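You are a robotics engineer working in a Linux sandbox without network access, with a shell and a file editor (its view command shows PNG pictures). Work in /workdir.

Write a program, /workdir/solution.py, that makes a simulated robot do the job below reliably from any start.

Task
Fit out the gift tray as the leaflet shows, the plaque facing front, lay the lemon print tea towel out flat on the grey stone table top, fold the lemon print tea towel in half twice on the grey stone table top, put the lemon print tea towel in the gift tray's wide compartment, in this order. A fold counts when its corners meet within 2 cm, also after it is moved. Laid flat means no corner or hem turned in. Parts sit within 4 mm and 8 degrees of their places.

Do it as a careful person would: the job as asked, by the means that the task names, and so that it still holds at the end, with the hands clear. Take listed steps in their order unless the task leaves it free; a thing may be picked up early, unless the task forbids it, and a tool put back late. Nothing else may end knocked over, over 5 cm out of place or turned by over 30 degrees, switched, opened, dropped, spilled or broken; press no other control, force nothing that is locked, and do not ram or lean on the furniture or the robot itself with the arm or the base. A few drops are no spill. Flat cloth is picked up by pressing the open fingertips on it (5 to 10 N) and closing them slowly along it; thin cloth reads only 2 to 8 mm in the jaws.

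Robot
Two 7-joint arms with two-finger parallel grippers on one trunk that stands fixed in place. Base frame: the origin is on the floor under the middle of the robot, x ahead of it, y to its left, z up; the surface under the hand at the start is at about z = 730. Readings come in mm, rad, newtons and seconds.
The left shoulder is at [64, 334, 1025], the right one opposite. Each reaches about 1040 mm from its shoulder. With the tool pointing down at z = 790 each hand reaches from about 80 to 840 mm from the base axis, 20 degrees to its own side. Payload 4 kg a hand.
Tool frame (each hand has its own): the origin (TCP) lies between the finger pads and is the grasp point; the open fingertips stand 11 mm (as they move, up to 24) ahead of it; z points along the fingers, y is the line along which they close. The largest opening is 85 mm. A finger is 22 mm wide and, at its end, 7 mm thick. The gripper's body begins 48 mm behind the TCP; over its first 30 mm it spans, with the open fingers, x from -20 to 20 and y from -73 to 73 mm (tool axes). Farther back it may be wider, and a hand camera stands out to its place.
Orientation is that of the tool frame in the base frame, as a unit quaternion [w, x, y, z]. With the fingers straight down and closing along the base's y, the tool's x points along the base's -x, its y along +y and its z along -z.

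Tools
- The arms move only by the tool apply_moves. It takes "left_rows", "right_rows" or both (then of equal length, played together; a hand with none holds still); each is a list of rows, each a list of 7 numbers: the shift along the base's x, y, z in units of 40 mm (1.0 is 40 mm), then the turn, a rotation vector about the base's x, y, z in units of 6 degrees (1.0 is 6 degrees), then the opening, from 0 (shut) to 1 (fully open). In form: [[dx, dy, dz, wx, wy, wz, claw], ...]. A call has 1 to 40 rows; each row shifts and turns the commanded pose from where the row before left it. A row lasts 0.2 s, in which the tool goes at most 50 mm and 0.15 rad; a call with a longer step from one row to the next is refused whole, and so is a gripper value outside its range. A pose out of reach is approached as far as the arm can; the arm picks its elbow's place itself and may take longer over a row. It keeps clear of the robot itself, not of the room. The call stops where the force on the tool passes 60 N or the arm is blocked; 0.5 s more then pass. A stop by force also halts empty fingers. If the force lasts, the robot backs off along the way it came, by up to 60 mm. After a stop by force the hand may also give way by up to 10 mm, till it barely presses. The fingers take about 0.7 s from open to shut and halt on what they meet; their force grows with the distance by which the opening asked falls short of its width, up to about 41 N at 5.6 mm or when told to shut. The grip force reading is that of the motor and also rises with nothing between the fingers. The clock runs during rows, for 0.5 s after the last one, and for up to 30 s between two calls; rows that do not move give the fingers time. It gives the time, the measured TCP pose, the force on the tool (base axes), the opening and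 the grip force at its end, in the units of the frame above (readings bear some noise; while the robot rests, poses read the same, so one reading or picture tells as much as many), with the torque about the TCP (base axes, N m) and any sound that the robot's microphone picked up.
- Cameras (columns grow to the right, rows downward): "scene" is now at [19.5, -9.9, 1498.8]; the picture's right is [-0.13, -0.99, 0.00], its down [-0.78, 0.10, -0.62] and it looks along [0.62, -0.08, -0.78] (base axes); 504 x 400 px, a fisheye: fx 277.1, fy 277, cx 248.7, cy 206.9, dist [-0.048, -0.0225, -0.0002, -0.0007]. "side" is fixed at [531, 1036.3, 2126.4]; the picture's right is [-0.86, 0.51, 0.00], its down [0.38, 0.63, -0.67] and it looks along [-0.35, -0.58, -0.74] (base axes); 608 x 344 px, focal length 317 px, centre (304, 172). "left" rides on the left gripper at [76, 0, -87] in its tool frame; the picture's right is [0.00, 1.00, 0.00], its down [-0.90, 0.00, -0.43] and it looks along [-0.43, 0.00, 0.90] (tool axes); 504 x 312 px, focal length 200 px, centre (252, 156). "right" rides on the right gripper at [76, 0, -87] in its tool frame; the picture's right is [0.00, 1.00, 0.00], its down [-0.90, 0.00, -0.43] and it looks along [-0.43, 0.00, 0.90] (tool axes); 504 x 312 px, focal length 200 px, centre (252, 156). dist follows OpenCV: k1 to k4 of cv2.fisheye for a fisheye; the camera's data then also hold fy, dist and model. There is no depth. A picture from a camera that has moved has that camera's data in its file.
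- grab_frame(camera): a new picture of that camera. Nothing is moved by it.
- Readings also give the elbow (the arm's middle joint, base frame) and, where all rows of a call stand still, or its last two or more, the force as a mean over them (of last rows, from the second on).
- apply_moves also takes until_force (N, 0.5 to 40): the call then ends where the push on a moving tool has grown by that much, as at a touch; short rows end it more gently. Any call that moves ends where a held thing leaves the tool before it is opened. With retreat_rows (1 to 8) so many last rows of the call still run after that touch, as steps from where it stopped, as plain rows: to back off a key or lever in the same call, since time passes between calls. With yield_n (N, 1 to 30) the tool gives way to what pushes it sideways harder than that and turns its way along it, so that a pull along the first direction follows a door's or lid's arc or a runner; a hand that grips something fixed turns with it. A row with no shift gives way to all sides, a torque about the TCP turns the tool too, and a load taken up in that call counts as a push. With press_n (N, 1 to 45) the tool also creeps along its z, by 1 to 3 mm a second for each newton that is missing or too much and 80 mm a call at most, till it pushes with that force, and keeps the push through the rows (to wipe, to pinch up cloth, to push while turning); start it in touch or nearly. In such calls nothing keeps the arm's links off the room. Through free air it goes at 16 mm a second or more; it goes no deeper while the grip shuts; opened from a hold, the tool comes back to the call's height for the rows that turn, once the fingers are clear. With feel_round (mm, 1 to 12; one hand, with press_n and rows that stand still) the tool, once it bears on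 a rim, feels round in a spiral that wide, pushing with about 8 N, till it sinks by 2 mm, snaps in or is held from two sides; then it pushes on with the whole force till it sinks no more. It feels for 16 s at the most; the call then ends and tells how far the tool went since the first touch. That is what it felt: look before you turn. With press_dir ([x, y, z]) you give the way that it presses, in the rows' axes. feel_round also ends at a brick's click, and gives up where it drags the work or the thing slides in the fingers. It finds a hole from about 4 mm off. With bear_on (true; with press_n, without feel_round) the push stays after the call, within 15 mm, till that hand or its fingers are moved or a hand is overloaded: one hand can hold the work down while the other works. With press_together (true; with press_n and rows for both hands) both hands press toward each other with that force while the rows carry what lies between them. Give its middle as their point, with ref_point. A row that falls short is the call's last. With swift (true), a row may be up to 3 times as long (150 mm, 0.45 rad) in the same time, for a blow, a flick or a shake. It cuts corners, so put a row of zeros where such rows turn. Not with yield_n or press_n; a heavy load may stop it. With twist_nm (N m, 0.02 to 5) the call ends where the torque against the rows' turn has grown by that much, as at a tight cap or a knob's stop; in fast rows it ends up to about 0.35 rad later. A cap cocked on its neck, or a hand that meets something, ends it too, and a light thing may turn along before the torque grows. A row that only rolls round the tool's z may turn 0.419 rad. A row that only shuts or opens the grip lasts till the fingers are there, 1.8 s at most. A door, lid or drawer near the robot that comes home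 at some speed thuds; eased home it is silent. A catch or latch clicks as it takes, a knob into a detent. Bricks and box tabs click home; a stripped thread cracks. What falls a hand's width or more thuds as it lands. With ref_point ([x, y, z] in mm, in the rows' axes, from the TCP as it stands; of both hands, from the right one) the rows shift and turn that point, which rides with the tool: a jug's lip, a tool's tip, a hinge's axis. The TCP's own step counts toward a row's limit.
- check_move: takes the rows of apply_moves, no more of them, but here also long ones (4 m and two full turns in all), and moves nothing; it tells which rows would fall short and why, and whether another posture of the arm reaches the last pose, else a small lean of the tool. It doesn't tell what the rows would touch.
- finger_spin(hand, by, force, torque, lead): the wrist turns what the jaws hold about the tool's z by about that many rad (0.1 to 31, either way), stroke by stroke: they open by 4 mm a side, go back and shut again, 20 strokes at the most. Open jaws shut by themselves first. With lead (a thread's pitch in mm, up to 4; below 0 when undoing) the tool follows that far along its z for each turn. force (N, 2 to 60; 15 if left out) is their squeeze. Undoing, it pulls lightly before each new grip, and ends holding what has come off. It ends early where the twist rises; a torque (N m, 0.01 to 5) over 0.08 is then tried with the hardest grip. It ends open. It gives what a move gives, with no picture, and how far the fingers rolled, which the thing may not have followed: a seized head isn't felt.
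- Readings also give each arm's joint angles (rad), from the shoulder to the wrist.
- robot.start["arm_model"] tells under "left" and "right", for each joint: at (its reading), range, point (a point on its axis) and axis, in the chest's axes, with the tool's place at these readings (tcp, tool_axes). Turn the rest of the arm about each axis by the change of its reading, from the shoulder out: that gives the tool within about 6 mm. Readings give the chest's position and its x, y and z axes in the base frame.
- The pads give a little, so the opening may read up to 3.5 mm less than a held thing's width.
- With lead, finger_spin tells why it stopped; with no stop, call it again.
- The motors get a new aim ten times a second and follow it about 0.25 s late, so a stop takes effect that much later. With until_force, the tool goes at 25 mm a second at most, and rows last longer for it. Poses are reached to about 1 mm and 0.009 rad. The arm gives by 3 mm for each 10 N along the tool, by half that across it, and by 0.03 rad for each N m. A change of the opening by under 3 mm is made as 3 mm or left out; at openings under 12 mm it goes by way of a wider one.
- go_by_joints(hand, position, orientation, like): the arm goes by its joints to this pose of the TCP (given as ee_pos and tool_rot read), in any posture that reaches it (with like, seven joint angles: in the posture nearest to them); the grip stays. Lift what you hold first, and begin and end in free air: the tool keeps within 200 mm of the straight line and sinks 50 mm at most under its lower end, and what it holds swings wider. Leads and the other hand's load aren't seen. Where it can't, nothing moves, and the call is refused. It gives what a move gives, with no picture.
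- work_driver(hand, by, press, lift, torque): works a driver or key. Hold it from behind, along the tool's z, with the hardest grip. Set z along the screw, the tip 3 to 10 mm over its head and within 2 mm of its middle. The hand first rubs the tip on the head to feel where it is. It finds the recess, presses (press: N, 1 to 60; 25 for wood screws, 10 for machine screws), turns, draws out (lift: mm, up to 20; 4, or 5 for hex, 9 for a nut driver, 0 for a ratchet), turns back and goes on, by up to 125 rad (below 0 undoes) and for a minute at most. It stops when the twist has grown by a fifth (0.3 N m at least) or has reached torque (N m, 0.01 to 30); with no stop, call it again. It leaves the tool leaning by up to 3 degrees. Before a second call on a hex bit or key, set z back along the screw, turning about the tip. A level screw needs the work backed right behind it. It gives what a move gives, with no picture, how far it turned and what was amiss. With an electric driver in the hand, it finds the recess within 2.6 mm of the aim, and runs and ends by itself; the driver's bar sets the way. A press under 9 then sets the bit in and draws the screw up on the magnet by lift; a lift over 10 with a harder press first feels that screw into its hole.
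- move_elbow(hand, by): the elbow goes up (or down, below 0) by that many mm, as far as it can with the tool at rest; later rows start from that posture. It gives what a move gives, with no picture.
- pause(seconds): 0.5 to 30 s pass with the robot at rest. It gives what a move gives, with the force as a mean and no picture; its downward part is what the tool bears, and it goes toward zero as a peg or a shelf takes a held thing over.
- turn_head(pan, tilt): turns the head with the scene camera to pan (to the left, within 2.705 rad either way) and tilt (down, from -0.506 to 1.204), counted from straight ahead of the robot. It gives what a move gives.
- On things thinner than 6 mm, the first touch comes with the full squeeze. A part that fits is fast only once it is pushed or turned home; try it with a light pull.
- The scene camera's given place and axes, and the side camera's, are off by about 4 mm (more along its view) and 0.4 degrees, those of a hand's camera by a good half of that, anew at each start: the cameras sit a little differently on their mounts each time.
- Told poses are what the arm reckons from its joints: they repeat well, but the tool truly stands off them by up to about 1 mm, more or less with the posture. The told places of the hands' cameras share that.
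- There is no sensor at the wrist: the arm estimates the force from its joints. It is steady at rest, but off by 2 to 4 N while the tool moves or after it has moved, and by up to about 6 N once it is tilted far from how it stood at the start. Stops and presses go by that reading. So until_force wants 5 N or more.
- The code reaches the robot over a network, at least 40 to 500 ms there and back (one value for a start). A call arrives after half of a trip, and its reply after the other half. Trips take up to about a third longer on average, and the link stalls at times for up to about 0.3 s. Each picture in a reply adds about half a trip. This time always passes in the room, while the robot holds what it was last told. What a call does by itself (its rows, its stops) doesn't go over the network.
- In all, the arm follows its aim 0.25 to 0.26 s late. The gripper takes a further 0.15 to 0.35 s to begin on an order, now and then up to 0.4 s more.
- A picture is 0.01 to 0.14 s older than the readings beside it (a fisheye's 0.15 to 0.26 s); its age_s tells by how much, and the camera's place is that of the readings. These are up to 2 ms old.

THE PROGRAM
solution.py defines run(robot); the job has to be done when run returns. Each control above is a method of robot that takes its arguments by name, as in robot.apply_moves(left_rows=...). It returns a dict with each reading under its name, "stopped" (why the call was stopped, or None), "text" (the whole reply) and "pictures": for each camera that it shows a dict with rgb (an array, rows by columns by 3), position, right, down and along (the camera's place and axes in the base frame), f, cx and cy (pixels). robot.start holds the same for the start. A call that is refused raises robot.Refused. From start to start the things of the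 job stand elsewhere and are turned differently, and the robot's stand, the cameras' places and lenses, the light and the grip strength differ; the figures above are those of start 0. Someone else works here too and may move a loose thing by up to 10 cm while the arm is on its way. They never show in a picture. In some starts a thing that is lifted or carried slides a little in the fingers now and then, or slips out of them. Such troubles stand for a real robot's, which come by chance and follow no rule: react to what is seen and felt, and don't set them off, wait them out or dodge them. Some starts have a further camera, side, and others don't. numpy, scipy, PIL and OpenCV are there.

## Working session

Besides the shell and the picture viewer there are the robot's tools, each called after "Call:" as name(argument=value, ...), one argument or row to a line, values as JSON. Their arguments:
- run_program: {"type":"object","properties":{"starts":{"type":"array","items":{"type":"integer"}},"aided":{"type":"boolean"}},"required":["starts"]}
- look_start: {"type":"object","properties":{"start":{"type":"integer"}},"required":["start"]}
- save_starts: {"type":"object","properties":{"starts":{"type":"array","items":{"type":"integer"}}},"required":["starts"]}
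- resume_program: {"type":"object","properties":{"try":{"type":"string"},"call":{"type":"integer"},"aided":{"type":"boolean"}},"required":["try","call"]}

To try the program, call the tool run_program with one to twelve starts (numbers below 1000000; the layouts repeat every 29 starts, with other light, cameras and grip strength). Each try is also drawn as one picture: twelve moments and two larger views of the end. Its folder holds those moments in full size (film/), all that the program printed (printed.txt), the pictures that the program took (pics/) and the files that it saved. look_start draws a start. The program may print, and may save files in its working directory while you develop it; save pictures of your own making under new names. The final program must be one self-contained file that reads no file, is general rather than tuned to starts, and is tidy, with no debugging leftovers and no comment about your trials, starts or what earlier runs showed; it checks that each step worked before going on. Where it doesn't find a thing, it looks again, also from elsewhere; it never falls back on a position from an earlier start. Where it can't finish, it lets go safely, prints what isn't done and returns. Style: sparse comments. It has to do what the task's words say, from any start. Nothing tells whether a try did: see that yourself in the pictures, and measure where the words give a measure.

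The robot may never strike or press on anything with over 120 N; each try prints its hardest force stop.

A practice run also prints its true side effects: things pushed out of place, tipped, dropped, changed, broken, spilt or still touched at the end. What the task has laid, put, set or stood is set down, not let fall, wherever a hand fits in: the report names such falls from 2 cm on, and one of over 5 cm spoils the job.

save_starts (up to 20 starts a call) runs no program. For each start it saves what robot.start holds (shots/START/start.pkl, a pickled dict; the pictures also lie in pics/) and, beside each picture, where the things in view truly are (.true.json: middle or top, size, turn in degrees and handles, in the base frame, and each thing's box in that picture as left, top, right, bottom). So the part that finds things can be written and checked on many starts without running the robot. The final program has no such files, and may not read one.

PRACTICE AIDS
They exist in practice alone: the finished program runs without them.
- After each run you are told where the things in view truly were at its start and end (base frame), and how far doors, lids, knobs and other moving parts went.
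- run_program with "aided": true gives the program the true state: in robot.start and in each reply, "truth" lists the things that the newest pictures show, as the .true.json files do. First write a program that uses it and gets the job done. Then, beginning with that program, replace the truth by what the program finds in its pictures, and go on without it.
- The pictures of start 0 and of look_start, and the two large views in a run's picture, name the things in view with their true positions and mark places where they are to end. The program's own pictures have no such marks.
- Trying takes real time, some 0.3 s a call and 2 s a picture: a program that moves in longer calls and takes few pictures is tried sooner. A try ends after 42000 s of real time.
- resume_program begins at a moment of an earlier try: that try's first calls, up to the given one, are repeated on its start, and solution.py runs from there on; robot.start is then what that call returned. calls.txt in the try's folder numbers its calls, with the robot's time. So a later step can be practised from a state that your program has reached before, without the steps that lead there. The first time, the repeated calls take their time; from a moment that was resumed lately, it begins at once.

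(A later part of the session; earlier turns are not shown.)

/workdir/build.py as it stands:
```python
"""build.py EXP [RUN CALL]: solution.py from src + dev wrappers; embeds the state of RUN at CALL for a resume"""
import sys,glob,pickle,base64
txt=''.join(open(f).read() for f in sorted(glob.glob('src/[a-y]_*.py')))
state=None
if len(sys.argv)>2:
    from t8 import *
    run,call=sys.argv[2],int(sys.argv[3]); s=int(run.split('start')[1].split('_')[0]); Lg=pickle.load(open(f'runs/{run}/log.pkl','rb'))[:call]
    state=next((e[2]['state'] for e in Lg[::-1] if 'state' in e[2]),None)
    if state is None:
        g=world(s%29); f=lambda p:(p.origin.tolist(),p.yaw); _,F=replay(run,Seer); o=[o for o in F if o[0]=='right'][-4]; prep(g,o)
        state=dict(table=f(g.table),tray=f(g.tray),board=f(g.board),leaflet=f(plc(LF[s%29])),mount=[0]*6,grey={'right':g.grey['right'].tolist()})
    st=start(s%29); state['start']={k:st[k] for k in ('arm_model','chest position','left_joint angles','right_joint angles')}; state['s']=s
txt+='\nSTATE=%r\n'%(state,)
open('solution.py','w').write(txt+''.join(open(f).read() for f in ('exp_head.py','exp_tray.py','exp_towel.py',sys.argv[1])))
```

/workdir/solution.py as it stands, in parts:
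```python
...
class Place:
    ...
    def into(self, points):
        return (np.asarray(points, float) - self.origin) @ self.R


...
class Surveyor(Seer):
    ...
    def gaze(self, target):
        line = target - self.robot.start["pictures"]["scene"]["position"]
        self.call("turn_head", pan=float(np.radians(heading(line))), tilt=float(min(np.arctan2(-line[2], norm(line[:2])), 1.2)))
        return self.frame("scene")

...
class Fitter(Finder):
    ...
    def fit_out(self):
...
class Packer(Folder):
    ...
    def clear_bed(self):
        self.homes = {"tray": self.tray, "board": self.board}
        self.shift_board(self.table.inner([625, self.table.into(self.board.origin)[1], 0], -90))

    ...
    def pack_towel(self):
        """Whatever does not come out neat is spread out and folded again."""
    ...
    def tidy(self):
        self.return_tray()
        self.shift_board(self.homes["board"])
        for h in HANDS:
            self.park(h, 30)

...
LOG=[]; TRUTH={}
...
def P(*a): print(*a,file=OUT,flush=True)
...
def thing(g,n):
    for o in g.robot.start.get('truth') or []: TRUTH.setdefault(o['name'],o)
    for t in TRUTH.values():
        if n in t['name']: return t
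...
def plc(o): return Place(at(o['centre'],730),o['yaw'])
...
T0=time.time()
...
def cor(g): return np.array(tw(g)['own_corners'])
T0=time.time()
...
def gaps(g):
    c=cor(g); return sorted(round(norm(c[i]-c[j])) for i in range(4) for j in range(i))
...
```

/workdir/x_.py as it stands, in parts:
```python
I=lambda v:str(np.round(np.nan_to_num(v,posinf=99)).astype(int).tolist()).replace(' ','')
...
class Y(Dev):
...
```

```bash
cd /workdir && cat > x31.py <<'EOF'
@guarded
def run(robot):
    g=Y(robot)
    try:
        g.fit_out(); P('TOWEL'); g.clear_bed(); g.towel=1
    except Trouble as e:
        P('TOWEL'); P('TRAY FAILED',e,'c=%d'%len(LOG)); return
    try: g.pack_towel(); P('STOWED c=%d r=%.0f'%(len(LOG),time.time()-T0))
    except (Trouble,Late) as e:
        P('FAILED',repr(e)); return
    try: g.tidy(); P('DONE c=%d r=%.0f'%(len(LOG),time.time()-T0))
    except Trouble as e: P('TIDY FAILED',e)
    g.gaze(g.tray.origin); P('END gap',gaps(g)[-1],I(plc(thing(g,'wooden gift')).into(cor(g))))
EOF
cat xy.py x31.py > x_.py && python3 build.py x_.py && python3 -m py_compile solution.py; cat tw.sh; cat src/u_towel.py
```

```text
# tw.sh RUN [starts]: towel part of the logs, compact
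r=$1; shift
for d in $( [ $# -gt 0 ] && for s in $@; do echo runs/${r}_start$s; done || ls -d runs/${r}_start* ); do echo -n "== ${d##*start} "; sed -n "/^${FROM:-TOWEL}/,\$p" $d/out.txt | sed '/^S[0-9]/s/\[\[.*\]\]//; s/ c=.* r=[0-9]*//; s/ 8[45]\.[0-9] 8[45]\.[0-9]//; s/^\(S[0-9]*\)r a=/\1 /; s/\(hem=[0-9.]*\|n=[0-3]\) [01]\.[0-9]*$/\1/; s/ hem=1.00//; s/ cost [-0-9.]*//; s/ left / /; s/ swing [-0-9]*//; s/\/[0-9]*//g; s/, /,/g; s/lay flap /f/; s/ span / /; s/ yaw / /; s/\.0\([],]\)/\1/g; s/put_down \(Trouble\|Slipped\): \(the\|a\)/PD/' | cut -c1-150 | grep -v '^  !\|^TOWEL\|stretched\|^   pinch\|^   carried\|^  File\|^    [a-z~^ ]' | tr '\n' '|' | sed 's/  */ /g'; echo; done


PINCH = 50.0
RIDGE = 19.0


def closing(opening):
    """Claw values that shut slowly, and at the last in one step."""
    return np.minimum(np.r_[opening, np.linspace(opening, 11, int(opening / 4.5)), 0, 0, 0], opening) / JAW


def drape(start, end, hang):
    """(ahead, height) for fingertips that draw what hangs under them over the table till it lies."""
    drag = end - start - hang
    return [(start, hang + 50), (start + 5, hang + 22), (start + 0.8 * drag + 8, hang - 22),
            (end - 0.5 * hang, 0.48 * hang), (end - 40, 32), (end - 12, 14), (end, 5)]


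def sweep(end, flap):
    """The last of a drape with a flap ahead of the fingers: back while that comes down, then on again."""
    return [(end - 0.35 * flap, flap + 14), (end - 0.9 * flap - 10, 0.62 * flap), (end - 1.5 * flap - 12, 8), (end, 7)]


class Lift:
    """Both hands go up from their pinches, swing round, and follow a path (ahead, height) in a frame."""

    def __init__(self, tips, yaws, swing, place, path):
        self.tips, self.yaws, self.swing, self.place, self.path = tips, yaws, swing, place, path
        self.top = place.out([path[0][0], 0, path[0][1]])
        self.middle = (tips["left"] + tips["right"]) / 2

    def stops(self, span, centres):
        arms = {h: tip - self.middle if span is None else unit(tip - self.middle) * span / 2 for h, tip in self.tips.items()}
        return {h: [(centre + turn(UP, turned) @ arms[h], self.yaws[h] + turned, UPRIGHT) for centre, turned in centres] for h in HANDS}

    def rise(self, span=None, shares=(0.05, 0.35, 0.65, 0.95, 1)):
        return self.stops(span, [(self.middle + t * (self.top - self.middle) * UP, 0) for t in shares])

    def onward(self, span=None):
        way = at(self.top - self.middle, 0)
        shares = np.sin(np.linspace(0, np.pi / 2, int(max(norm(way) / 19, abs(self.swing) / 4.5, 3)))) ** 2
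        centres = [(self.top - (1 - t) * way, t * self.swing) for t in shares]
        centres += [(self.place.out([ahead, 0, height]), self.swing) for ahead, height in self.path[:1] * 7 + self.path]
        return self.stops(span, centres)


class Clother(Slider):
    """Pinches, carries and lays down cloth."""

    def front(self, u, shift=0.0, low=60.0, high=345.0, yaw=0.0):
        """A place on the table in front of the robot, as far as these bounds along the table allow."""
        return self.table.inner([u, np.clip(self.table.into([460, 0, 0])[1] + shift, low, high), 0], yaw)

    @property
    def bed(self):
        return self.front(230)

    def wait(self, h):
        """Holds a hand up beside the bed, over the table."""
        spot = self.bed.out([60, SIDE[h] * 340, 300])
        self.travel(h, *self.holding(h, spot, self.arm[h].azimuth(spot)), self.floor() + 200, JAW)

    def cloth_in(self, pics, anywhere=False):
        sheet = Sheet(self.table, (-40, -340), (620, 640), 1.5)
        allowed = (self.room(sheet.points + 2 * UP) > 0) | (self.table.into(sheet.points)[..., 0] < 1) | anywhere
        return Cloth(sheet, *sheet.draw([unburnt(pic) for pic in pics], 3), allowed)

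    def cloth_seen(self, h, target, distance, yaws, whole=True):
        """Looks at the towel from above; from further places too if the whole is wanted and some is not clear."""
        pics, cloth = [], None
        for attempt in range(4):
            pics.append(self.look(h, target, distance, yaws))
            try:
                cloth = self.cloth_in(pics)
            except Trouble:
                target = self.bed.out([0, 220 * (-1) ** attempt, 0])
                continue
            rim = near(cloth.mask, 4) & (cloth.depth < 6)
            hidden = rim & (~cloth.seen | (cloth.sheet.glare(cloth.colour) > 1.17) & (attempt == 0))
            if hidden.sum() < 25 or not whole:
                break
            target = self.bed.into(cloth.sheet.points[blobs(hidden)[0]].mean(0))
            target = self.bed.out(np.clip(target, [-110, -220, 0], [210, 160, 0]))
        if cloth is None:
            raise Trouble("the towel is not found")
        return cloth

    def view_bed(self, target=None, distance=440.0):
        self.withdraw()
        self.wait("left")
        return self.cloth_seen("right", self.bed.origin if target is None else target, distance, self.bed.yaw + np.array([0, -15, 15]))

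    def holding(self, h, tip, yaw, lean=UPRIGHT, level=False):
        """The pose with the fingertips at a point; level keeps both tips equally high."""
        R = joined(yaw, lean)
        p, R = self.arm[h].eased(tip, R, TIP, R[:, 1] if level else None, 50 if level else 76)
        if not level and tip[2] < self.floor() + 12:
            even = self.holding(h, tip, yaw, R[:, 1] * (R[:, 1] @ lean), True)
            if self.arm[h].strain(*even) < 0.8 and even[1][2, 0] > -0.5:
                return even
        low = p[2] + TIP * R[2, 2] - 11 * abs(R[2, 0]) - 7 * abs(R[2, 1]) - self.floor()
        return p + max(0, -low) * UP, R

    def tip(self, h):
        p, R = self.aim[h]
        return p + TIP * R[:, 2]

    def yaw(self, h):
        return split(self.aim[h][1])[0]

    def pinch_cost(self, h, tip, yaw, opening=PINCH):
        p, R = self.holding(h, at(tip, self.floor()), yaw, level=True)
        if R[2, 0] < -0.5:
            return np.inf, (p, R)
        return self.cost(h, p, R, opening, room=15) + 3 * (1 + R[2, 2]), (p, R)

    def aside(self, h, p, R):
        """A pose above this one and off to the hand's own side, clear of the other arm."""
        tip = at(p + TIP * R[:, 2], self.floor() + 110) + [0, 110 * SIDE[h], 0]
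        return self.dodged(h, *self.holding(h, tip, split(R)[0]))

    def approach(self, poses, opening, gap=20.0):
        crowded = len(poses) == 2 and self.apart(poses) < 140 and max(norm(self.pos(h) - p) for h, (p, _) in poses.items()) > 70
        for h, (p, R) in poses.items():
            stop = self.aside(h, p, R) if crowded else (p + gap * UP, R)
            self.travel(h, *stop, self.floor() + 130 * (norm(self.pos(h) - p) > 70), opening)
            self.raise_elbow(h, 25 if crowded else 60)
        if crowded and self.move({h: [(p + z * UP, R) for z in (90, gap)] for h, (p, R) in poses.items()}):
            raise Trouble("the hands do not get to the towel together")

    def withdraw(self):
        if self.apart(self.aim) < 140:
            self.move({h: [self.aside(h, *self.aim[h])] for h in HANDS})

    def stand_on(self, poses, opening):
        self.approach(poses, opening, 28)
        for h, (p, _) in poses.items():
            self.touch(h, p - 14 * UP)

    def pinch(self, poses, opening):
        """Pinches the cloth under these poses; folds that spring out of the closing jaws do not matter."""
        self.stand_on(poses, opening)
        for attempt in range(3):
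            with suppress(Slipped):
                return self.play({h: [(at(p, self.aim[h][0][2]), R, claw) for claw in closing(opening)] for h, (p, R) in poses.items()},
                                 press_n=8, press_dir=DOWN)
            opening = min(map(self.width, poses))

    def let_go(self, hands, opening=PINCH, rise=90.0):
        with suppress(Slipped):
            self.grip(hands, opening, rows=2)
        with suppress(Slipped):
            self.move({h: [(self.aim[h][0] + z * UP, None) for z in (15, rise)] for h in hands}, step=25)

    def paired(self, stops):
        """Poses for both hands at their stops, leant apart as far as is needed to keep the arms clear of each other."""
        sideways = 3 * ramp(stops[0][0][2] - self.floor(), 50, 150)
        axis, options = left_of(unit(unit(stops[0][0] - stops[1][0]) + [0, sideways, 0])), []
        for angle in np.radians(range(0, 28, 3)):
            poses = {h: self.holding(h, tip, yaw, lean + SIDE[h] * angle * axis) for h, (tip, yaw, lean) in zip(HANDS, stops)}
            options.append((self.apart(poses), poses))
            if options[-1][0] > 38:
                break
        return max(options, key=lambda option: option[0])[1]

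    def posed(self, ways):
        if len(ways) == 1:
            return {h: [self.holding(h, *stop) for stop in way] for h, way in ways.items()}
        pairs = [self.paired(stops) for stops in zip(ways["left"], ways["right"])]
        return {h: [poses[h] for poses in pairs] for h in HANDS}

    def carry(self, ways, step=30.0, **options):
        """Moves fingertips that hold cloth through lists of (point, yaw, lean)."""
        stopped = self.move(self.posed(ways), step=step, **options)
        if min(self.width(h) for h in ways) < 0.4:
            raise Slipped("the towel slips out of the fingers")
        if stopped and not options:
            raise Trouble("the arms do not get through with the towel: " + stopped)
        return stopped

    def way_cost(self, ways):
        """Counts strain, lack of room, and how far the hands have to lean otherwise than wanted, most of all near the table."""
        poses, cost = self.posed(ways), 0
        for h in HANDS:
            for (p, R), (tip, yaw, lean) in zip(poses[h], ways[h]):
                off = (1 - R[:, 2] @ joined(yaw, lean)[:, 2]) * (12 if tip[2] < self.floor() + 60 else 2)
                cost = max(cost, self.cost(h, p, R, 10, room=15 - 11 * bool(lean.any())) + off)
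        gap = min(self.apart(dict(zip(HANDS, pair))) for pair in zip(*poses.values()))
        return cost + (np.inf if gap < 25 else max(0, 1 - gap / 60))

    def best_lift(self, pairs, lays, span=None):
        """The easiest way to lift by one of these pairs of points and to lay down by one of these (frame, path), with its cost.
        A pair's first point comes to lie on the frame's left."""
        lifts, best = [], (np.inf, None)
        for pair, hands in product(pairs, (HANDS, HANDS[::-1])):
            tips, ridge = dict(zip(hands, pair)), heading(pair[0] - pair[1])
            for sides in ((0, 180), (180, 180), (0, 0), (180, 0)):
                yaws = dict(zip(hands, ridge + np.array(sides)))
                costs, poses = zip(*(self.pinch_cost(h, tips[h], yaws[h]) for h in HANDS))
                for rank, (place, path) in enumerate(lays if self.apart(dict(zip(HANDS, poses))) > 20 else []):
                    lift = Lift(tips, yaws, wrap(place.yaw + 90 - ridge), place, path)
                    ways = {h: lift.rise()[h][1:3] + way[:1] + way[::-4] for h, way in lift.onward(span).items()}
                    twist = max(abs(wrap(yaw - self.arm[h].azimuth(p))) for h in HANDS for p, yaw, _ in ways[h])
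                    lifts.append((sum(costs) + rank / 20 + (twist / 140) ** 8 + abs(lift.swing) / 300, lift, ways))
        for cost, lift, ways in sorted(lifts, key=lambda option: option[0]):
            if cost < best[0]:
                best = min(best, (cost + self.way_cost(ways), lift), key=lambda option: option[0])
        return best

    def pinch_both(self, lift, openings, shear=0.0):
        """Pinches with both hands, and anew with one that holds too little. Jaws set askew take a shear out of the cloth."""
        hands = HANDS[::-1]
        for opening in openings:
            skew = np.clip(np.degrees(shear / (opening + 7)), -15, 15)
            self.pinch({h: self.pinch_cost(h, lift.tips[h], lift.yaws[h] - skew)[1] for h in hands}, opening)
            hands = [h for h in hands if self.width(h) < 1.5]
            if not hands:
                return
            self.let_go(hands, opening, rise=28)
        raise Trouble("the fingers get no hold on the towel")

    def draw_out(self, h):
        """Lifts what one hand holds and draws it out along the table."""
        arm, tip, place = self.arm[h], self.tip(h), self.front(190, yaw=90 * SIDE[h])
        free = [ahead for ahead in range(-230, 231, 10) if self.room(place.out([ahead, 0, 2])) > 60 or abs(ahead) < 100]
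        out, twist = at(tip - arm.shoulder, 0), np.clip(wrap(self.yaw(h) - arm.azimuth(tip)), -120, 120)
        stops = [at(tip + t * unit(out) * max(400 - norm(out), 0), max(tip[2], self.floor() + z)) for t, z in ((0, 40), (0.3, 200), (1, 430))]
        stops += [place.out([ahead, 0, z]) for ahead, z in drape(free[0], free[-1], free[-1] - free[0] - 60)]
        self.carry({h: [(p, arm.azimuth(p) + twist, UPRIGHT) for p in stops]}, 40)
        self.let_go([h])

    def holders(self):
        self.aim = {h: self.pose(h) for h in HANDS}
        return [h for h in HANDS if 0.4 < self.width(h) < 20]

    def put_down(self):
        """Sets down whatever cloth a hand still holds."""
        self.holders()
        low = [h for h in HANDS if self.tip(h)[2] < self.floor() + 160 and self.room(at(self.tip(h), self.floor())) > 30]
        if low:
            with suppress(Slipped):
                self.move({h: [(self.pos(h) - max(self.tip(h)[2] - self.floor() - 25, 0) * UP, None)] for h in low}, step=25)
            self.let_go(low)
        if len(self.holders()) == 1:
            with suppress(Trouble):
                h, = self.holders()
                self.wait(other(h))
                self.draw_out(h)
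        tips = {h: self.tip(h) for h in self.holders()}
        if tips:
            middle = self.bed.into(np.mean(list(tips.values()), 0))
            shift, high = self.bed.R @ (np.clip(middle, -60, 60) - middle), max(middle[2], 220)
            with suppress(Trouble):
                self.carry({h: [(at(tip + t * shift, self.floor() + z), self.yaw(h), UPRIGHT) for t, z in ((0, high), (1, high), (1, 25))]
                            for h, tip in tips.items()})
            self.let_go(list(tips))


class Spreader(Clother):
    """Spreads the towel: hung from a line near one end, as on a clothesline, it is drawn over the table and laid down."""

    def has_room(self, place, behind, length, width):
        """Whether a cloth lies on the table there, with nothing in its way from this far behind its middle."""
        lying = self.table.into(place.out(grid_of((-length / 2, length / 2), (-width / 2, width / 2), (0,))))
        swept = place.out(grid_of(np.linspace(-behind, length / 2, 9), np.linspace(-width / 2, width / 2, 7), (2,)))
        return lying[:, 0].min() > 15 and lying[:, 1].max() < TABLE_HALF - 20 and self.room(swept, ("tray", "board", "leaflet")).min() > 12

    def lays(self, line):
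        held = max(line.flap, 30)
        start, end = -line.length / 2 - 75, line.length / 2 - held
        path = drape(start, end, line.length - held - RIDGE)
        if line.flap:
            path = [stop for stop in path if stop[1] > line.flap + 10] + sweep(end, line.flap - RIDGE)
        yaws = (90, -90) if line.length == LONG else (0, 180)
        places = [self.front(240 if yaw == 0 else 205, shift, yaw=yaw) for shift in (0, 50, -50, 100) for yaw in yaws]
        return [(place, path) for place in places if self.has_room(place, -start, line.length, line.width)][:6]

    def next_lay(self, cloth):
        """The best line that both hands reach and the lift by it, if there is one."""
        best = (np.inf, None)
        for line in sorted([*cloth.hem_lines(), *cloth.tip_lines(PINCH)], key=lambda line: line.cost)[:8]:
            if line.cost + 0.5 < best[0]:
                pairs = [line.ends] if line.flap else [line.ends, line.ends[::-1]]
                cost, lift = self.best_lift(pairs, self.lays(line), line.width - 2 * INSET)
                best = min(best, (line.cost + cost / 2, (line, lift)), key=lambda option: option[0])
        return best[1]

    def lay_anew(self, line, lift):
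        self.pinch_both(lift, (PINCH, 58))
        self.carry(lift.rise(), 40)
        span, whole = norm(np.subtract(*line.ends)), line.width - 2 * INSET - 3
        if span < whole - 5:
            taut = self.carry(lift.rise(whole, shares=(1,)), 10, until_force=7)
            span = norm(self.tip("left") - self.tip("right")) - 5 * bool(taut)
        self.carry(lift.onward(span))
        self.let_go(HANDS)

    def smooth(self, slack, ends):
        """Draws a pleat out, if both hands reach it, with shut fingers that slide on the cloth once it is taut."""
        pull, options = unit(ends[0] - ends[1]) * (slack / 2 + 7), []
        for hands, sides in product((HANDS, HANDS[::-1]), product((90, -90), repeat=2)):
            ways = {h: [(at(end + t * sense * pull, self.floor()), heading(pull) + side, UPRIGHT) for t in (0, 1)]
                    for h, end, sense, side in zip(hands, ends, (1, -1), sides)}
            twist = sum(abs(wrap(way[0][1] - self.arm[h].azimuth(way[0][0]))) for h, way in ways.items())
            options.append((self.way_cost(ways) + twist / 400, ways))
        cost, ways = min(options, key=lambda option: option[0])
        if cost == np.inf:
            return False
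        poses = self.posed(ways)
        self.stand_on({h: poses[h][0] for h in HANDS[::-1]}, 0)
        self.move({h: [self.aim[h], (self.aim[h][0] + b[0] - a[0], b[1])] for h, (a, b) in poses.items()}, step=6, press_n=6, press_dir=DOWN)
        self.move({h: [(self.aim[h][0] + 70 * UP, None)] for h in HANDS}, step=25)
        return True

    def loosen(self, cloth):
        """Hangs the towel from one hand and draws it out along the table."""
        options = []
        for nook, h, side in product(cloth.tips, HANDS, range(0, 360, 45)):
            yaw = heading(nook.inward) + side
            tip = cloth.room_for(nook.tip, direction(yaw + 90), PINCH)
            cost, pose = self.pinch_cost(h, tip, yaw)
            twist = wrap(yaw - self.arm[h].azimuth(tip))
            options.append((cost + norm(tip - nook.tip) / 30 + (twist / 90) ** 2 - 2 * nook.true, h, pose))
        cost, h, pose = min(options, key=lambda option: option[0])
        if cost == np.inf:
            raise Lost("the towel lies out of reach")
        self.park(other(h), 30)
        self.pinch({h: pose}, PINCH)
        self.draw_out(h)

    def spread(self):
        best = idle = pulls = 0
        for attempt in range(40):
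            cloth, slack = self.view_bed(), 10 + attempt / 5
            if cloth.lies_flat(slack):
                return cloth
            try:
                if cloth.is_open() and pulls < 3 and cloth.gathers()[0] >= slack and self.smooth(*cloth.gathers()):
                    pulls += 1
                    continue
                share, pulls = cloth.area / (LONG * SHORT), 0
                best, idle = (share, 0) if share > min(best + 0.05, 0.75) else (best, idle + 1)
                lay = idle < 2 + (len(cloth.corners) > 2) and self.next_lay(cloth)
                if lay:
                    self.lay_anew(*lay)
                else:
                    best = 0
                    self.loosen(cloth)
            except Lost:
                raise
            except Trouble:
                self.put_down()
        raise Lost("the towel does not come to lie flat")
```

Call:
run_program(
  starts=[181,182,183,184,185,186,187,188,189,190,191,192],
  aided=true,
)

```text
start 181: the program ran to its end; ended at 1676 s after 674 calls; force stops 0; side effects: none; picture: runs/074_start181/film.png
truly, at the start (base frame, mm): wooden gift tray middle [403.0, -730.0, 748.0], turned -7.0 degrees; tray divider middle [412.0, -18.0, 761.0], turned -85.0 degrees; blue gift cup middle [358.0, 23.0, 764.0], turned 141.0 degrees; yellow gift cup middle [416.0, 167.0, 749.0], turned -135.0 degrees; green gift cup middle [287.0, 165.0, 749.0], turned -33.0 degrees; citrus candle middle [484.0, 26.0, 764.0], turned -4.0 degrees; gift plaque middle [526.0, 79.0, 768.0], turned -85.0 degrees; lemon print tea towel middle [341.0, -320.0, 751.0], its own corners [[431.0, -318.0, 731.0], [328.0, -194.0, 731.0], [274.0, -433.0, 731.0], [440.0, -325.0, 749.0]],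 28% lying open; grey stone table top top [597.0, -311.0, 730.0], turned 85.0 degrees; gift tray's wide compartment top [357.0, -724.0, 736.0], turned -7.0 degrees; cup board middle [407.0, 41.0, 740.0], turned -85.0 degrees
truly, at the end (base frame, mm): wooden gift tray middle [403.0, -730.0, 748.0], turned -7.0 degrees; tray divider middle [457.0, -737.0, 759.0], turned -7.0 degrees; blue gift cup middle [490.0, -840.0, 764.0], turned -167.0 degrees; yellow gift cup middle [498.0, -783.0, 764.0], turned -141.0 degrees; green gift cup middle [505.0, -725.0, 764.0], turned 65.0 degrees; citrus candle middle [511.0, -667.0, 765.0], turned 63.0 degrees; lemon print tea towel middle [516.0, 7.0, 732.0], its own corners [[683.0, 223.0, 735.0], [639.0, -219.0, 731.0], [347.0, -213.0, 731.0], [392.0, 222.0, 745.0]], 97% lying open; grey stone table top top [597.0, -311.0, 730.0], turned 85.0 degrees; gift tray's wide compartment top [357.0, -724.0, 736.0], turned -7.0 degrees; folded blue t-shirt middle [649.0, 512.0, 781.0], turned -94.0 degrees; folded blue t-shirt middle [649.0, 507.0, 761.0], turned -93.0 degrees; folded blue t-shirt middle [648.0, 513.0, 740.0], turned -96.0 degrees; terracotta tile middle [456.0, 537.0, 734.0], turned -95.0 degrees; cup board middle [845.0, 5.0, 740.0], turned -94.0 degrees

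start 182: the program ran to its end; ended at 1762 s after 643 calls; force stops 0; side effects: none; picture: runs/074_start182/film.png
truly, at the start (base frame, mm): wooden gift tray middle [508.0, -489.0, 748.0], turned -85.0 degrees; tray divider middle [437.0, 225.0, 761.0], turned -87.0 degrees; blue gift cup middle [381.0, 287.0, 764.0], turned -87.0 degrees; yellow gift cup middle [433.0, 340.0, 764.0], turned -87.0 degrees; green gift cup middle [362.0, 355.0, 764.0], turned -169.0 degrees; citrus candle middle [491.0, 320.0, 764.0], turned -92.0 degrees; gift plaque middle [554.0, 319.0, 768.0], turned -87.0 degrees; lemon print tea towel middle [445.0, -79.0, 749.0], its own corners [[531.0, -48.0, 731.0], [384.0, 27.0, 731.0], [411.0, -221.0, 731.0], [568.0, -87.0, 736.0]], 30% lying open; grey stone table top top [663.0, -63.0, 730.0], turned 92.0 degrees; gift tray's wide compartment top [504.0, -444.0, 736.0], turned -85.0 degrees; cup board middle [433.0, 285.0, 740.0], turned -87.0 degrees
truly, at the end (base frame, mm): wooden gift tray middle [508.0, -490.0, 748.0], turned -85.0 degrees; tray divider middle [512.0, -545.0, 759.0], turned -85.0 degrees; blue gift cup middle [419.0, -599.0, 764.0], turned 113.0 degrees; yellow gift cup middle [477.0, -594.0, 764.0], turned -169.0 degrees; green gift cup middle [535.0, -589.0, 764.0], turned -74.0 degrees; citrus candle middle [593.0, -583.0, 765.0], turned 132.0 degrees; gift plaque middle [632.0, -579.0, 768.0], turned -85.0 degrees; lemon print tea towel middle [432.0, 35.0, 734.0], its own corners [[309.0, 78.0, 733.0], [320.0, 67.0, 747.0], [317.0, 79.0, 753.0], [323.0, 63.0, 748.0]], 26% lying open; grey stone table top top [663.0, -63.0, 730.0], turned 92.0 degrees; gift tray's wide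 compartment top [504.0, -444.0, 736.0], turned -85.0 degrees

start 183: the program ran to its end; ended at 2010 s after 743 calls; force stops 0; side effects: none; picture: runs/074_start183/film.png
truly, at the start (base frame, mm): wooden gift tray middle [415.0, -481.0, 748.0], turned -166.0 degrees; tray divider middle [395.0, 186.0, 761.0], turned -83.0 degrees; blue gift cup middle [342.0, 221.0, 764.0], turned 178.0 degrees; yellow gift cup middle [337.0, 317.0, 764.0], turned -11.0 degrees; green gift cup middle [413.0, 383.0, 749.0], turned -165.0 degrees; citrus candle middle [456.0, 274.0, 764.0], turned 80.0 degrees; gift plaque middle [504.0, 290.0, 768.0], turned -83.0 degrees; lemon print tea towel middle [351.0, -58.0, 746.0], its own corners [[438.0, -23.0, 731.0], [299.0, 53.0, 731.0], [316.0, -184.0, 731.0], [505.0, -161.0, 732.0]], 36% lying open; grey stone table top top [592.0, -65.0, 730.0], turned 90.0 degrees; gift tray's wide compartment top [459.0, -471.0, 736.0], turned -166.0 degrees; cup board middle [387.0, 246.0, 740.0], turned -83.0 degrees
truly, at the end (base frame, mm): wooden gift tray middle [410.0, -482.0, 748.0], turned -166.0 degrees; tray divider middle [356.0, -496.0, 759.0], turned -166.0 degrees; blue gift cup middle [288.0, -411.0, 764.0], turned 133.0 degrees; yellow gift cup middle [302.0, -467.0, 764.0], turned -35.0 degrees; green gift cup middle [316.0, -523.0, 764.0], turned -149.0 degrees; citrus candle middle [329.0, -580.0, 765.0], turned -24.0 degrees; gift plaque middle [339.0, -618.0, 768.0], turned -166.0 degrees; lemon print tea towel middle [461.0, -478.0, 743.0], its own corners [[522.0, -367.0, 737.0], [527.0, -370.0, 737.0], [525.0, -368.0, 743.0], [506.0, -374.0, 759.0]], 24% lying open; grey stone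 table top top [592.0, -65.0, 730.0], turned 90.0 degrees; gift tray's wide compartment top [454.0, -471.0, 736.0], turned -166.0 degrees; folded blue t-shirt middle [578.0, 759.0, 781.0], turned -90.0 degrees; folded blue t-shirt middle [578.0, 754.0, 761.0], turned -89.0 degrees; terracotta tile middle [383.0, 768.0, 734.0], turned -90.0 degrees; folded blue t-shirt middle [577.0, 760.0, 740.0], turned -91.0 degrees

start 184: the program ran to its end; ended at 527 s after 247 calls; force stops 0; side effects: none; picture: runs/074_start184/film.png
truly, at the start (base frame, mm): wooden gift tray middle [459.0, -477.0, 748.0], turned 179.0 degrees; tray divider middle [400.0, 211.0, 761.0], turned -83.0 degrees; blue gift cup middle [390.0, 269.0, 764.0], turned -74.0 degrees; yellow gift cup middle [362.0, 402.0, 749.0], turned 7.0 degrees; green gift cup middle [303.0, 304.0, 764.0], turned -88.0 degrees; citrus candle middle [429.0, 359.0, 764.0], turned 63.0 degrees; gift plaque middle [510.0, 314.0, 768.0], turned -83.0 degrees; lemon print tea towel middle [386.0, 33.0, 749.0], its own corners [[471.0, 43.0, 731.0], [355.0, 152.0, 731.0], [351.0, -97.0, 731.0], [495.0, 32.0, 732.0]], 29% lying open; grey stone table top top [596.0, -42.0, 730.0], turned 92.0 degrees; gift tray's wide compartment top [505.0, -478.0, 736.0], turned 179.0 degrees; cup board middle [392.0, 270.0, 740.0], turned -83.0 degrees
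truly, at the end (base frame, mm): wooden gift tray middle [455.0, -476.0, 748.0], turned 178.0 degrees; tray divider middle [400.0, -475.0, 759.0], turned 178.0 degrees; blue gift cup middle [390.0, 269.0, 764.0], turned -74.0 degrees; yellow gift cup middle [362.0, 401.0, 749.0], turned 7.0 degrees; green gift cup middle [303.0, 304.0, 764.0], turned -88.0 degrees; citrus candle middle [429.0, 359.0, 764.0], turned 63.0 degrees; gift plaque middle [428.0, -461.0, 766.0], turned 32.0 degrees; lemon print tea towel middle [386.0, 33.0, 749.0], its own corners [[471.0, 43.0, 731.0], [355.0, 152.0, 731.0], [351.0, -97.0, 731.0], [495.0, 32.0, 732.0]], 29% lying open; grey stone table top top [596.0, -42.0, 730.0], turned 92.0 degrees; gift tray's wide compartment top [501.0, -478.0, 736.0], turned 178.0 degrees; cup board middle [392.0, 270.0, 740.0], turned -83.0 degrees; terracotta tile middle [364.0, 786.0, 734.0], turned -88.0 degrees; folded blue t-shirt middle [559.0, 782.0, 781.0], turned -88.0 degrees; folded blue t-shirt middle [560.0, 777.0, 761.0], turned -87.0 degrees; folded blue t-shirt middle [558.0, 783.0, 740.0], turned -90.0 degrees

start 185: the program ran to its end; ended at 1016 s after 392 calls; force stops 0; side effects: none; picture: runs/074_start185/film.png
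truly, at the start (base frame, mm): wooden gift tray middle [388.0, -876.0, 748.0], turned -94.0 degrees; tray divider middle [441.0, -171.0, 761.0], turned -84.0 degrees; blue gift cup middle [416.0, -123.0, 764.0], turned 23.0 degrees; yellow gift cup middle [263.0, -44.0, 756.0], turned -165.0 degrees; green gift cup middle [367.0, -42.0, 764.0], turned -115.0 degrees; citrus candle middle [306.0, -117.0, 764.0], turned 162.0 degrees; gift plaque middle [554.0, -71.0, 768.0], turned -84.0 degrees; lemon print tea towel middle [332.0, -526.0, 748.0], its own corners [[411.0, -506.0, 731.0], [301.0, -406.0, 731.0], [295.0, -654.0, 731.0], [440.0, -551.0, 731.0]], 28% lying open; grey stone table top top [582.0, -498.0, 730.0], turned 85.0 degrees; gift tray's wide compartment top [391.0, -830.0, 736.0], turned -94.0 degrees; cup board middle [435.0, -111.0, 740.0], turned -84.0 degrees
truly, at the end (base frame, mm): wooden gift tray middle [393.0, -876.0, 748.0], turned -93.0 degrees; tray divider middle [392.0, -931.0, 759.0], turned -93.0 degrees; blue gift cup middle [290.0, -972.0, 764.0], turned -175.0 degrees; yellow gift cup middle [349.0, -975.0, 764.0], turned 6.0 degrees; green gift cup middle [407.0, -978.0, 764.0], turned -173.0 degrees; lemon print tea towel middle [395.0, -830.0, 741.0], its own corners [[295.0, -746.0, 740.0], [292.0, -758.0, 742.0], [292.0, -754.0, 737.0], [289.0, -749.0, 740.0]], 26% lying open; grey stone table top top [582.0, -498.0, 730.0], turned 85.0 degrees; gift tray's wide compartment top [396.0, -831.0, 736.0], turned -93.0 degrees; terracotta tile middle [444.0, 350.0, 734.0], turned -95.0 degrees; folded blue t-shirt middle [637.0, 324.0, 781.0], turned -95.0 degrees; folded blue t-shirt middle [637.0, 319.0, 761.0], turned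 -93.0 degrees

start 186: the program ran to its end; ended at 1651 s after 654 calls; force stops 0; side effects: none; picture: runs/074_start186/film.png
truly, at the start (base frame, mm): wooden gift tray middle [480.0, -716.0, 748.0], turned -71.0 degrees; tray divider middle [403.0, -36.0, 761.0], turned -86.0 degrees; blue gift cup middle [467.0, 12.0, 764.0], turned -24.0 degrees; yellow gift cup middle [367.0, 82.0, 764.0], turned 32.0 degrees; green gift cup middle [270.0, 28.0, 764.0], turned 43.0 degrees; citrus candle middle [470.0, 145.0, 748.0], turned 177.0 degrees; gift plaque middle [519.0, 60.0, 768.0], turned -86.0 degrees; lemon print tea towel middle [375.0, -316.0, 749.0], its own corners [[458.0, -292.0, 731.0], [322.0, -218.0, 731.0], [337.0, -456.0, 731.0], [494.0, -354.0, 731.0]], 30% lying open; grey stone table top top [632.0, -307.0, 730.0], turned 94.0 degrees; gift tray's wide compartment top [465.0, -672.0, 736.0], turned -71.0 degrees; cup board middle [399.0, 23.0, 740.0], turned -86.0 degrees; gift tray leaflet middle [815.0, -567.0, 863.0], turned -85.0 degrees
truly, at the end (base frame, mm): wooden gift tray middle [483.0, -714.0, 748.0], turned -70.0 degrees; tray divider middle [501.0, -765.0, 759.0], turned -70.0 degrees; blue gift cup middle [424.0, -842.0, 764.0], turned 36.0 degrees; yellow gift cup middle [479.0, -822.0, 764.0], turned 10.0 degrees; green gift cup middle [534.0, -802.0, 764.0], turned -3.0 degrees; citrus candle middle [588.0, -784.0, 765.0], turned -149.0 degrees; gift plaque middle [626.0, -769.0, 768.0], turned -70.0 degrees; lemon print tea towel middle [465.0, -668.0, 743.0], its own corners [[343.0, -629.0, 738.0], [343.0, -636.0, 737.0], [347.0, -634.0, 747.0], [340.0, -631.0, 740.0]], 25% lying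 open; grey stone table top top [632.0, -307.0, 730.0], turned 94.0 degrees; gift tray's wide compartment top [467.0, -670.0, 736.0], turned -70.0 degrees; folded blue t-shirt middle [563.0, 515.0, 781.0], turned -86.0 degrees; folded blue t-shirt middle [564.0, 510.0, 761.0], turned -85.0 degrees; terracotta tile middle [368.0, 511.0, 734.0], turned -86.0 degrees; folded blue t-shirt middle [562.0, 516.0, 740.0], turned -88.0 degrees

start 187: the program ran to its end; ended at 1547 s after 597 calls; force stops 0; side effects: none; picture: runs/074_start187/film.png
truly, at the start (base frame, mm): wooden gift tray middle [502.0, -428.0, 748.0], turned -92.0 degrees; tray divider middle [396.0, 250.0, 761.0], turned -75.0 degrees; blue gift cup middle [295.0, 284.0, 764.0], turned 10.0 degrees; yellow gift cup middle [371.0, 389.0, 764.0], turned -102.0 degrees; green gift cup middle [297.0, 357.0, 764.0], turned -63.0 degrees; citrus candle middle [424.0, 314.0, 764.0], turned -107.0 degrees; gift plaque middle [491.0, 366.0, 768.0], turned -75.0 degrees; lemon print tea towel middle [461.0, -45.0, 749.0], its own corners [[548.0, -1.0, 731.0], [401.0, 63.0, 731.0], [432.0, -179.0, 731.0], [614.0, -73.0, 731.0]], 32% lying open; grey stone table top top [632.0, -22.0, 730.0], turned 95.0 degrees; gift tray's wide compartment top [504.0, -382.0, 736.0], turned -92.0 degrees; cup board middle [380.0, 308.0, 740.0], turned -75.0 degrees
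truly, at the end (base frame, mm): wooden gift tray middle [502.0, -429.0, 748.0], turned -93.0 degrees; tray divider middle [499.0, -484.0, 759.0], turned -93.0 degrees; blue gift cup middle [399.0, -525.0, 764.0], turned -22.0 degrees; yellow gift cup middle [457.0, -528.0, 764.0], turned 136.0 degrees; green gift cup middle [515.0, -530.0, 764.0], turned 144.0 degrees; citrus candle middle [574.0, -533.0, 765.0], turned 55.0 degrees; gift plaque middle [613.0, -535.0, 768.0], turned -92.0 degrees; lemon print tea towel middle [397.0, 12.0, 740.0], its own corners [[409.0, 97.0, 731.0], [393.0, -70.0, 746.0], [460.0, -182.0, 731.0], [491.0, 181.0, 742.0]], 40% lying open; grey stone table top top [632.0, -22.0, 730.0], turned 95.0 degrees; gift tray's wide compartment top [504.0, -383.0, 736.0], turned -93.0 degrees

start 188: the program ran to its end; ended at 991 s after 462 calls; force stops 0; side effects: none; picture: runs/074_start188/film.png
truly, at the start (base frame, mm): wooden gift tray middle [392.0, -631.0, 748.0], turned -84.0 degrees; tray divider middle [406.0, 76.0, 761.0], turned -90.0 degrees; blue gift cup middle [317.0, 131.0, 764.0], turned 87.0 degrees; yellow gift cup middle [409.0, 191.0, 764.0], turned -90.0 degrees; green gift cup middle [321.0, 202.0, 764.0], turned -133.0 degrees; citrus candle middle [491.0, 168.0, 764.0], turned -178.0 degrees; gift plaque middle [528.0, 164.0, 768.0], turned -90.0 degrees; lemon print tea towel middle [369.0, -203.0, 746.0], its own corners [[459.0, -195.0, 731.0], [339.0, -86.0, 731.0], [324.0, -335.0, 731.0], [481.0, -212.0, 741.0]], 30% lying open; grey stone table top top [603.0, -227.0, 730.0], turned 90.0 degrees; gift tray's wide compartment top [388.0, -585.0, 736.0], turned -84.0 degrees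; cup board middle [406.0, 136.0, 740.0], turned -90.0 degrees; gift tray leaflet middle [833.0, -499.0, 863.0], turned -82.0 degrees
truly, at the end (base frame, mm): wooden gift tray middle [399.0, -629.0, 748.0], turned -83.0 degrees; tray divider middle [407.0, -683.0, 759.0], turned -83.0 degrees; blue gift cup middle [315.0, -741.0, 764.0], turned 127.0 degrees; yellow gift cup middle [372.0, -734.0, 764.0], turned -42.0 degrees; green gift cup middle [430.0, -727.0, 764.0], turned -143.0 degrees; citrus candle middle [488.0, -719.0, 765.0], turned -163.0 degrees; gift plaque middle [528.0, -714.0, 768.0], turned -83.0 degrees; lemon print tea towel middle [390.0, -583.0, 741.0], its own corners [[280.0, -525.0, 743.0], [277.0, -521.0, 742.0], [277.0, -517.0, 738.0], [272.0, -523.0, 737.0]], 26% lying open; grey stone table top top [603.0, -227.0, 730.0], turned 90.0 degrees; gift tray's wide compartment top [394.0, -583.0, 736.0], turned -83.0 degrees; folded blue t-shirt middle [593.0, 598.0, 781.0], turned -90.0 degrees; terracotta tile middle [398.0, 608.0, 734.0], turned -90.0 degrees; folded blue t-shirt middle [593.0, 593.0, 761.0], turned -89.0 degrees; folded blue t-shirt middle [592.0, 599.0, 740.0], turned -92.0 degrees

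start 189: the program ran to its end; ended at 628 s after 283 calls; force stops 0; side effects: none; picture: runs/074_start189/film.png
truly, at the start (base frame, mm): wooden gift tray middle [382.0, -733.0, 748.0], turned -105.0 degrees; tray divider middle [414.0, -79.0, 761.0], turned -111.0 degrees; blue gift cup middle [430.0, -28.0, 764.0], turned 26.0 degrees; yellow gift cup middle [345.0, 147.0, 749.0], turned 163.0 degrees; green gift cup middle [454.0, 111.0, 749.0], turned -25.0 degrees; citrus candle middle [366.0, 4.0, 764.0], turned 101.0 degrees; gift plaque middle [560.0, -40.0, 768.0], turned -111.0 degrees; lemon print tea towel middle [326.0, -336.0, 747.0], its own corners [[409.0, -349.0, 731.0], [319.0, -222.0, 731.0], [219.0, -442.0, 731.0], [429.0, -414.0, 732.0]], 31% lying open; grey stone table top top [605.0, -354.0, 730.0], turned 85.0 degrees; gift tray's wide compartment top [394.0, -689.0, 736.0], turned -105.0 degrees; terracotta tile middle [470.0, 495.0, 734.0], turned -95.0 degrees; folded blue t-shirt middle [663.0, 468.0, 781.0], turned -95.0 degrees; folded blue t-shirt middle [663.0, 463.0, 761.0], turned -94.0 degrees; folded blue t-shirt middle [662.0, 470.0, 740.0], turned -96.0 degrees; gift tray leaflet middle [760.0, -667.0, 863.0], turned -92.0 degrees
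truly, at the end (base frame, mm): wooden gift tray middle [383.0, -733.0, 748.0], turned -105.0 degrees; tray divider middle [370.0, -786.0, 759.0], turned -105.0 degrees; blue gift cup middle [430.0, -28.0, 764.0], turned 26.0 degrees; yellow gift cup middle [315.0, -812.0, 765.0], turned 22.0 degrees; green gift cup middle [374.0, -836.0, 764.0], turned -164.0 degrees; citrus candle middle [431.0, -851.0, 765.0], turned 124.0 degrees; gift plaque middle [469.0, -860.0, 768.0], turned -105.0 degrees; lemon print tea towel middle [326.0, -336.0, 747.0], its own corners [[409.0, -349.0, 731.0], [319.0, -222.0, 731.0], [219.0, -442.0, 731.0], [429.0, -414.0, 732.0]], 31% lying open; grey stone table top top [605.0, -354.0, 730.0], turned 85.0 degrees; gift tray's wide compartment top [394.0, -689.0, 736.0], turned -105.0 degrees; gift tray leaflet middle [760.0, -667.0, 863.0], turned -92.0 degrees; terracotta tile middle [470.0, 495.0, 734.0], turned -95.0 degrees

start 190: the program ran to its end; ended at 943 s after 428 calls; force stops 0; side effects: none; picture: runs/074_start190/film.png
truly, at the start (base frame, mm): wooden gift tray middle [490.0, -655.0, 748.0], turned 171.0 degrees; tray divider middle [445.0, 59.0, 761.0], turned -68.0 degrees; blue gift cup middle [357.0, 106.0, 764.0], turned -150.0 degrees; yellow gift cup middle [405.0, 167.0, 764.0], turned -68.0 degrees; green gift cup middle [283.0, 98.0, 764.0], turned 67.0 degrees; citrus candle middle [457.0, 124.0, 764.0], turned 81.0 degrees; gift plaque middle [525.0, 186.0, 768.0], turned -68.0 degrees; lemon print tea towel middle [367.0, -204.0, 749.0], its own corners [[450.0, -182.0, 731.0], [314.0, -101.0, 731.0], [336.0, -347.0, 731.0], [504.0, -203.0, 731.0]], 29% lying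 open; grey stone table top top [608.0, -237.0, 730.0], turned 90.0 degrees; gift tray's wide compartment top [536.0, -663.0, 736.0], turned 171.0 degrees; cup board middle [423.0, 115.0, 740.0], turned -68.0 degrees; gift tray leaflet middle [834.0, -484.0, 863.0], turned -83.0 degrees
truly, at the end (base frame, mm): wooden gift tray middle [491.0, -660.0, 748.0], turned 177.0 degrees; tray divider middle [436.0, -658.0, 759.0], turned 177.0 degrees; blue gift cup middle [395.0, -556.0, 764.0], turned 84.0 degrees; yellow gift cup middle [392.0, -615.0, 764.0], turned 157.0 degrees; green gift cup middle [389.0, -673.0, 764.0], turned -78.0 degrees; citrus candle middle [387.0, -731.0, 765.0], turned 16.0 degrees; gift plaque middle [385.0, -771.0, 768.0], turned 177.0 degrees; lemon print tea towel middle [538.0, -668.0, 740.0], its own corners [[620.0, -564.0, 737.0], [606.0, -560.0, 737.0], [612.0, -570.0, 743.0], [618.0, -562.0, 740.0]], 26% lying open; grey stone table top top [608.0, -237.0, 730.0], turned 90.0 degrees; gift tray's wide compartment top [537.0, -662.0, 736.0], turned 177.0 degrees; folded blue t-shirt middle [590.0, 587.0, 781.0], turned -90.0 degrees; terracotta tile middle [396.0, 596.0, 734.0], turned -90.0 degrees; folded blue t-shirt middle [591.0, 582.0, 761.0], turned -89.0 degrees; folded blue t-shirt middle [589.0, 589.0, 740.0], turned -91.0 degrees

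start 191: the program ran to its end; ended at 1070 s after 446 calls; force stops 0; side effects: none; picture: runs/074_start191/film.png
truly, at the start (base frame, mm): wooden gift tray middle [403.0, -695.0, 748.0], turned -88.0 degrees; tray divider middle [386.0, 2.0, 761.0], turned -93.0 degrees; blue gift cup middle [359.0, 66.0, 764.0], turned 114.0 degrees; yellow gift cup middle [334.0, 200.0, 749.0], turned -18.0 degrees; green gift cup middle [258.0, 79.0, 764.0], turned 76.0 degrees; citrus candle middle [448.0, 63.0, 764.0], turned -93.0 degrees; gift plaque middle [513.0, 82.0, 768.0], turned -93.0 degrees; lemon print tea towel middle [352.0, -285.0, 748.0], its own corners [[444.0, -286.0, 731.0], [328.0, -178.0, 731.0], [285.0, -407.0, 731.0], [468.0, -342.0, 732.0]], 30% lying open; grey stone table top top [588.0, -281.0, 730.0], turned 88.0 degrees; gift tray's wide compartment top [401.0, -649.0, 736.0], turned -88.0 degrees; cup board middle [390.0, 62.0, 740.0], turned -93.0 degrees; gift tray leaflet middle [739.0, -540.0, 863.0], turned -98.0 degrees
truly, at the end (base frame, mm): wooden gift tray middle [413.0, -694.0, 748.0], turned -86.0 degrees; tray divider middle [417.0, -749.0, 759.0], turned -86.0 degrees; blue gift cup middle [321.0, -801.0, 764.0], turned 149.0 degrees; yellow gift cup middle [380.0, -797.0, 764.0], turned -66.0 degrees; green gift cup middle [437.0, -793.0, 764.0], turned 110.0 degrees; citrus candle middle [496.0, -789.0, 765.0], turned -114.0 degrees; gift plaque middle [536.0, -786.0, 768.0], turned -86.0 degrees; lemon print tea towel middle [403.0, -657.0, 747.0], its own corners [[296.0, -572.0, 737.0], [315.0, -616.0, 737.0], [304.0, -583.0, 743.0], [308.0, -571.0, 742.0]], 25% lying open; grey stone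 table top top [588.0, -281.0, 730.0], turned 88.0 degrees; gift tray's wide compartment top [410.0, -648.0, 736.0], turned -86.0 degrees; terracotta tile middle [415.0, 561.0, 734.0], turned -92.0 degrees; folded blue t-shirt middle [609.0, 543.0, 781.0], turned -92.0 degrees; folded blue t-shirt middle [610.0, 538.0, 761.0], turned -91.0 degrees; folded blue t-shirt middle [608.0, 545.0, 740.0], turned -94.0 degrees; gift tray leaflet middle [739.0, -540.0, 863.0], turned -98.0 degrees

start 192: the program ran to its end; ended at 1587 s after 661 calls; force stops 0; side effects: none; picture: runs/074_start192/film.png
truly, at the start (base frame, mm): wooden gift tray middle [535.0, -527.0, 748.0], turned -82.0 degrees; tray divider middle [396.0, 158.0, 761.0], turned -86.0 degrees; blue gift cup middle [256.0, 333.0, 749.0], turned 1.0 degrees; yellow gift cup middle [417.0, 300.0, 764.0], turned -97.0 degrees; green gift cup middle [444.0, 220.0, 764.0], turned 2.0 degrees; citrus candle middle [503.0, 349.0, 749.0], turned -158.0 degrees; gift plaque middle [512.0, 254.0, 768.0], turned -86.0 degrees; lemon print tea towel middle [386.0, -83.0, 747.0], its own corners [[467.0, -66.0, 731.0], [354.0, 28.0, 731.0], [348.0, -219.0, 731.0], [483.0, -92.0, 734.0]], 30% lying open; grey stone table top top [624.0, -113.0, 730.0], turned 94.0 degrees; gift tray's wide compartment top [529.0, -481.0, 736.0], turned -82.0 degrees; cup board middle [392.0, 218.0, 740.0], turned -86.0 degrees; gift tray leaflet middle [832.0, -382.0, 863.0], turned -95.0 degrees
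truly, at the end (base frame, mm): wooden gift tray middle [533.0, -524.0, 748.0], turned -83.0 degrees; tray divider middle [541.0, -579.0, 759.0], turned -83.0 degrees; blue gift cup middle [449.0, -636.0, 764.0], turned 132.0 degrees; yellow gift cup middle [506.0, -629.0, 764.0], turned 151.0 degrees; green gift cup middle [564.0, -621.0, 764.0], turned -22.0 degrees; citrus candle middle [621.0, -614.0, 765.0], turned -141.0 degrees; gift plaque middle [662.0, -609.0, 768.0], turned -83.0 degrees; lemon print tea towel middle [526.0, -478.0, 742.0], its own corners [[421.0, -408.0, 741.0], [420.0, -417.0, 748.0], [413.0, -413.0, 737.0], [419.0, -407.0, 737.0]], 25% lying open; grey stone table top top [624.0, -113.0, 730.0], turned 94.0 degrees; gift tray's wide compartment top [527.0, -478.0, 736.0], turned -83.0 degrees; folded blue t-shirt middle [557.0, 709.0, 781.0], turned -86.0 degrees; folded blue t-shirt middle [558.0, 704.0, 761.0], turned -85.0 degrees; terracotta tile middle [362.0, 706.0, 734.0], turned -86.0 degrees; folded blue t-shirt middle [556.0, 710.0, 740.0], turned -88.0 degrees
```

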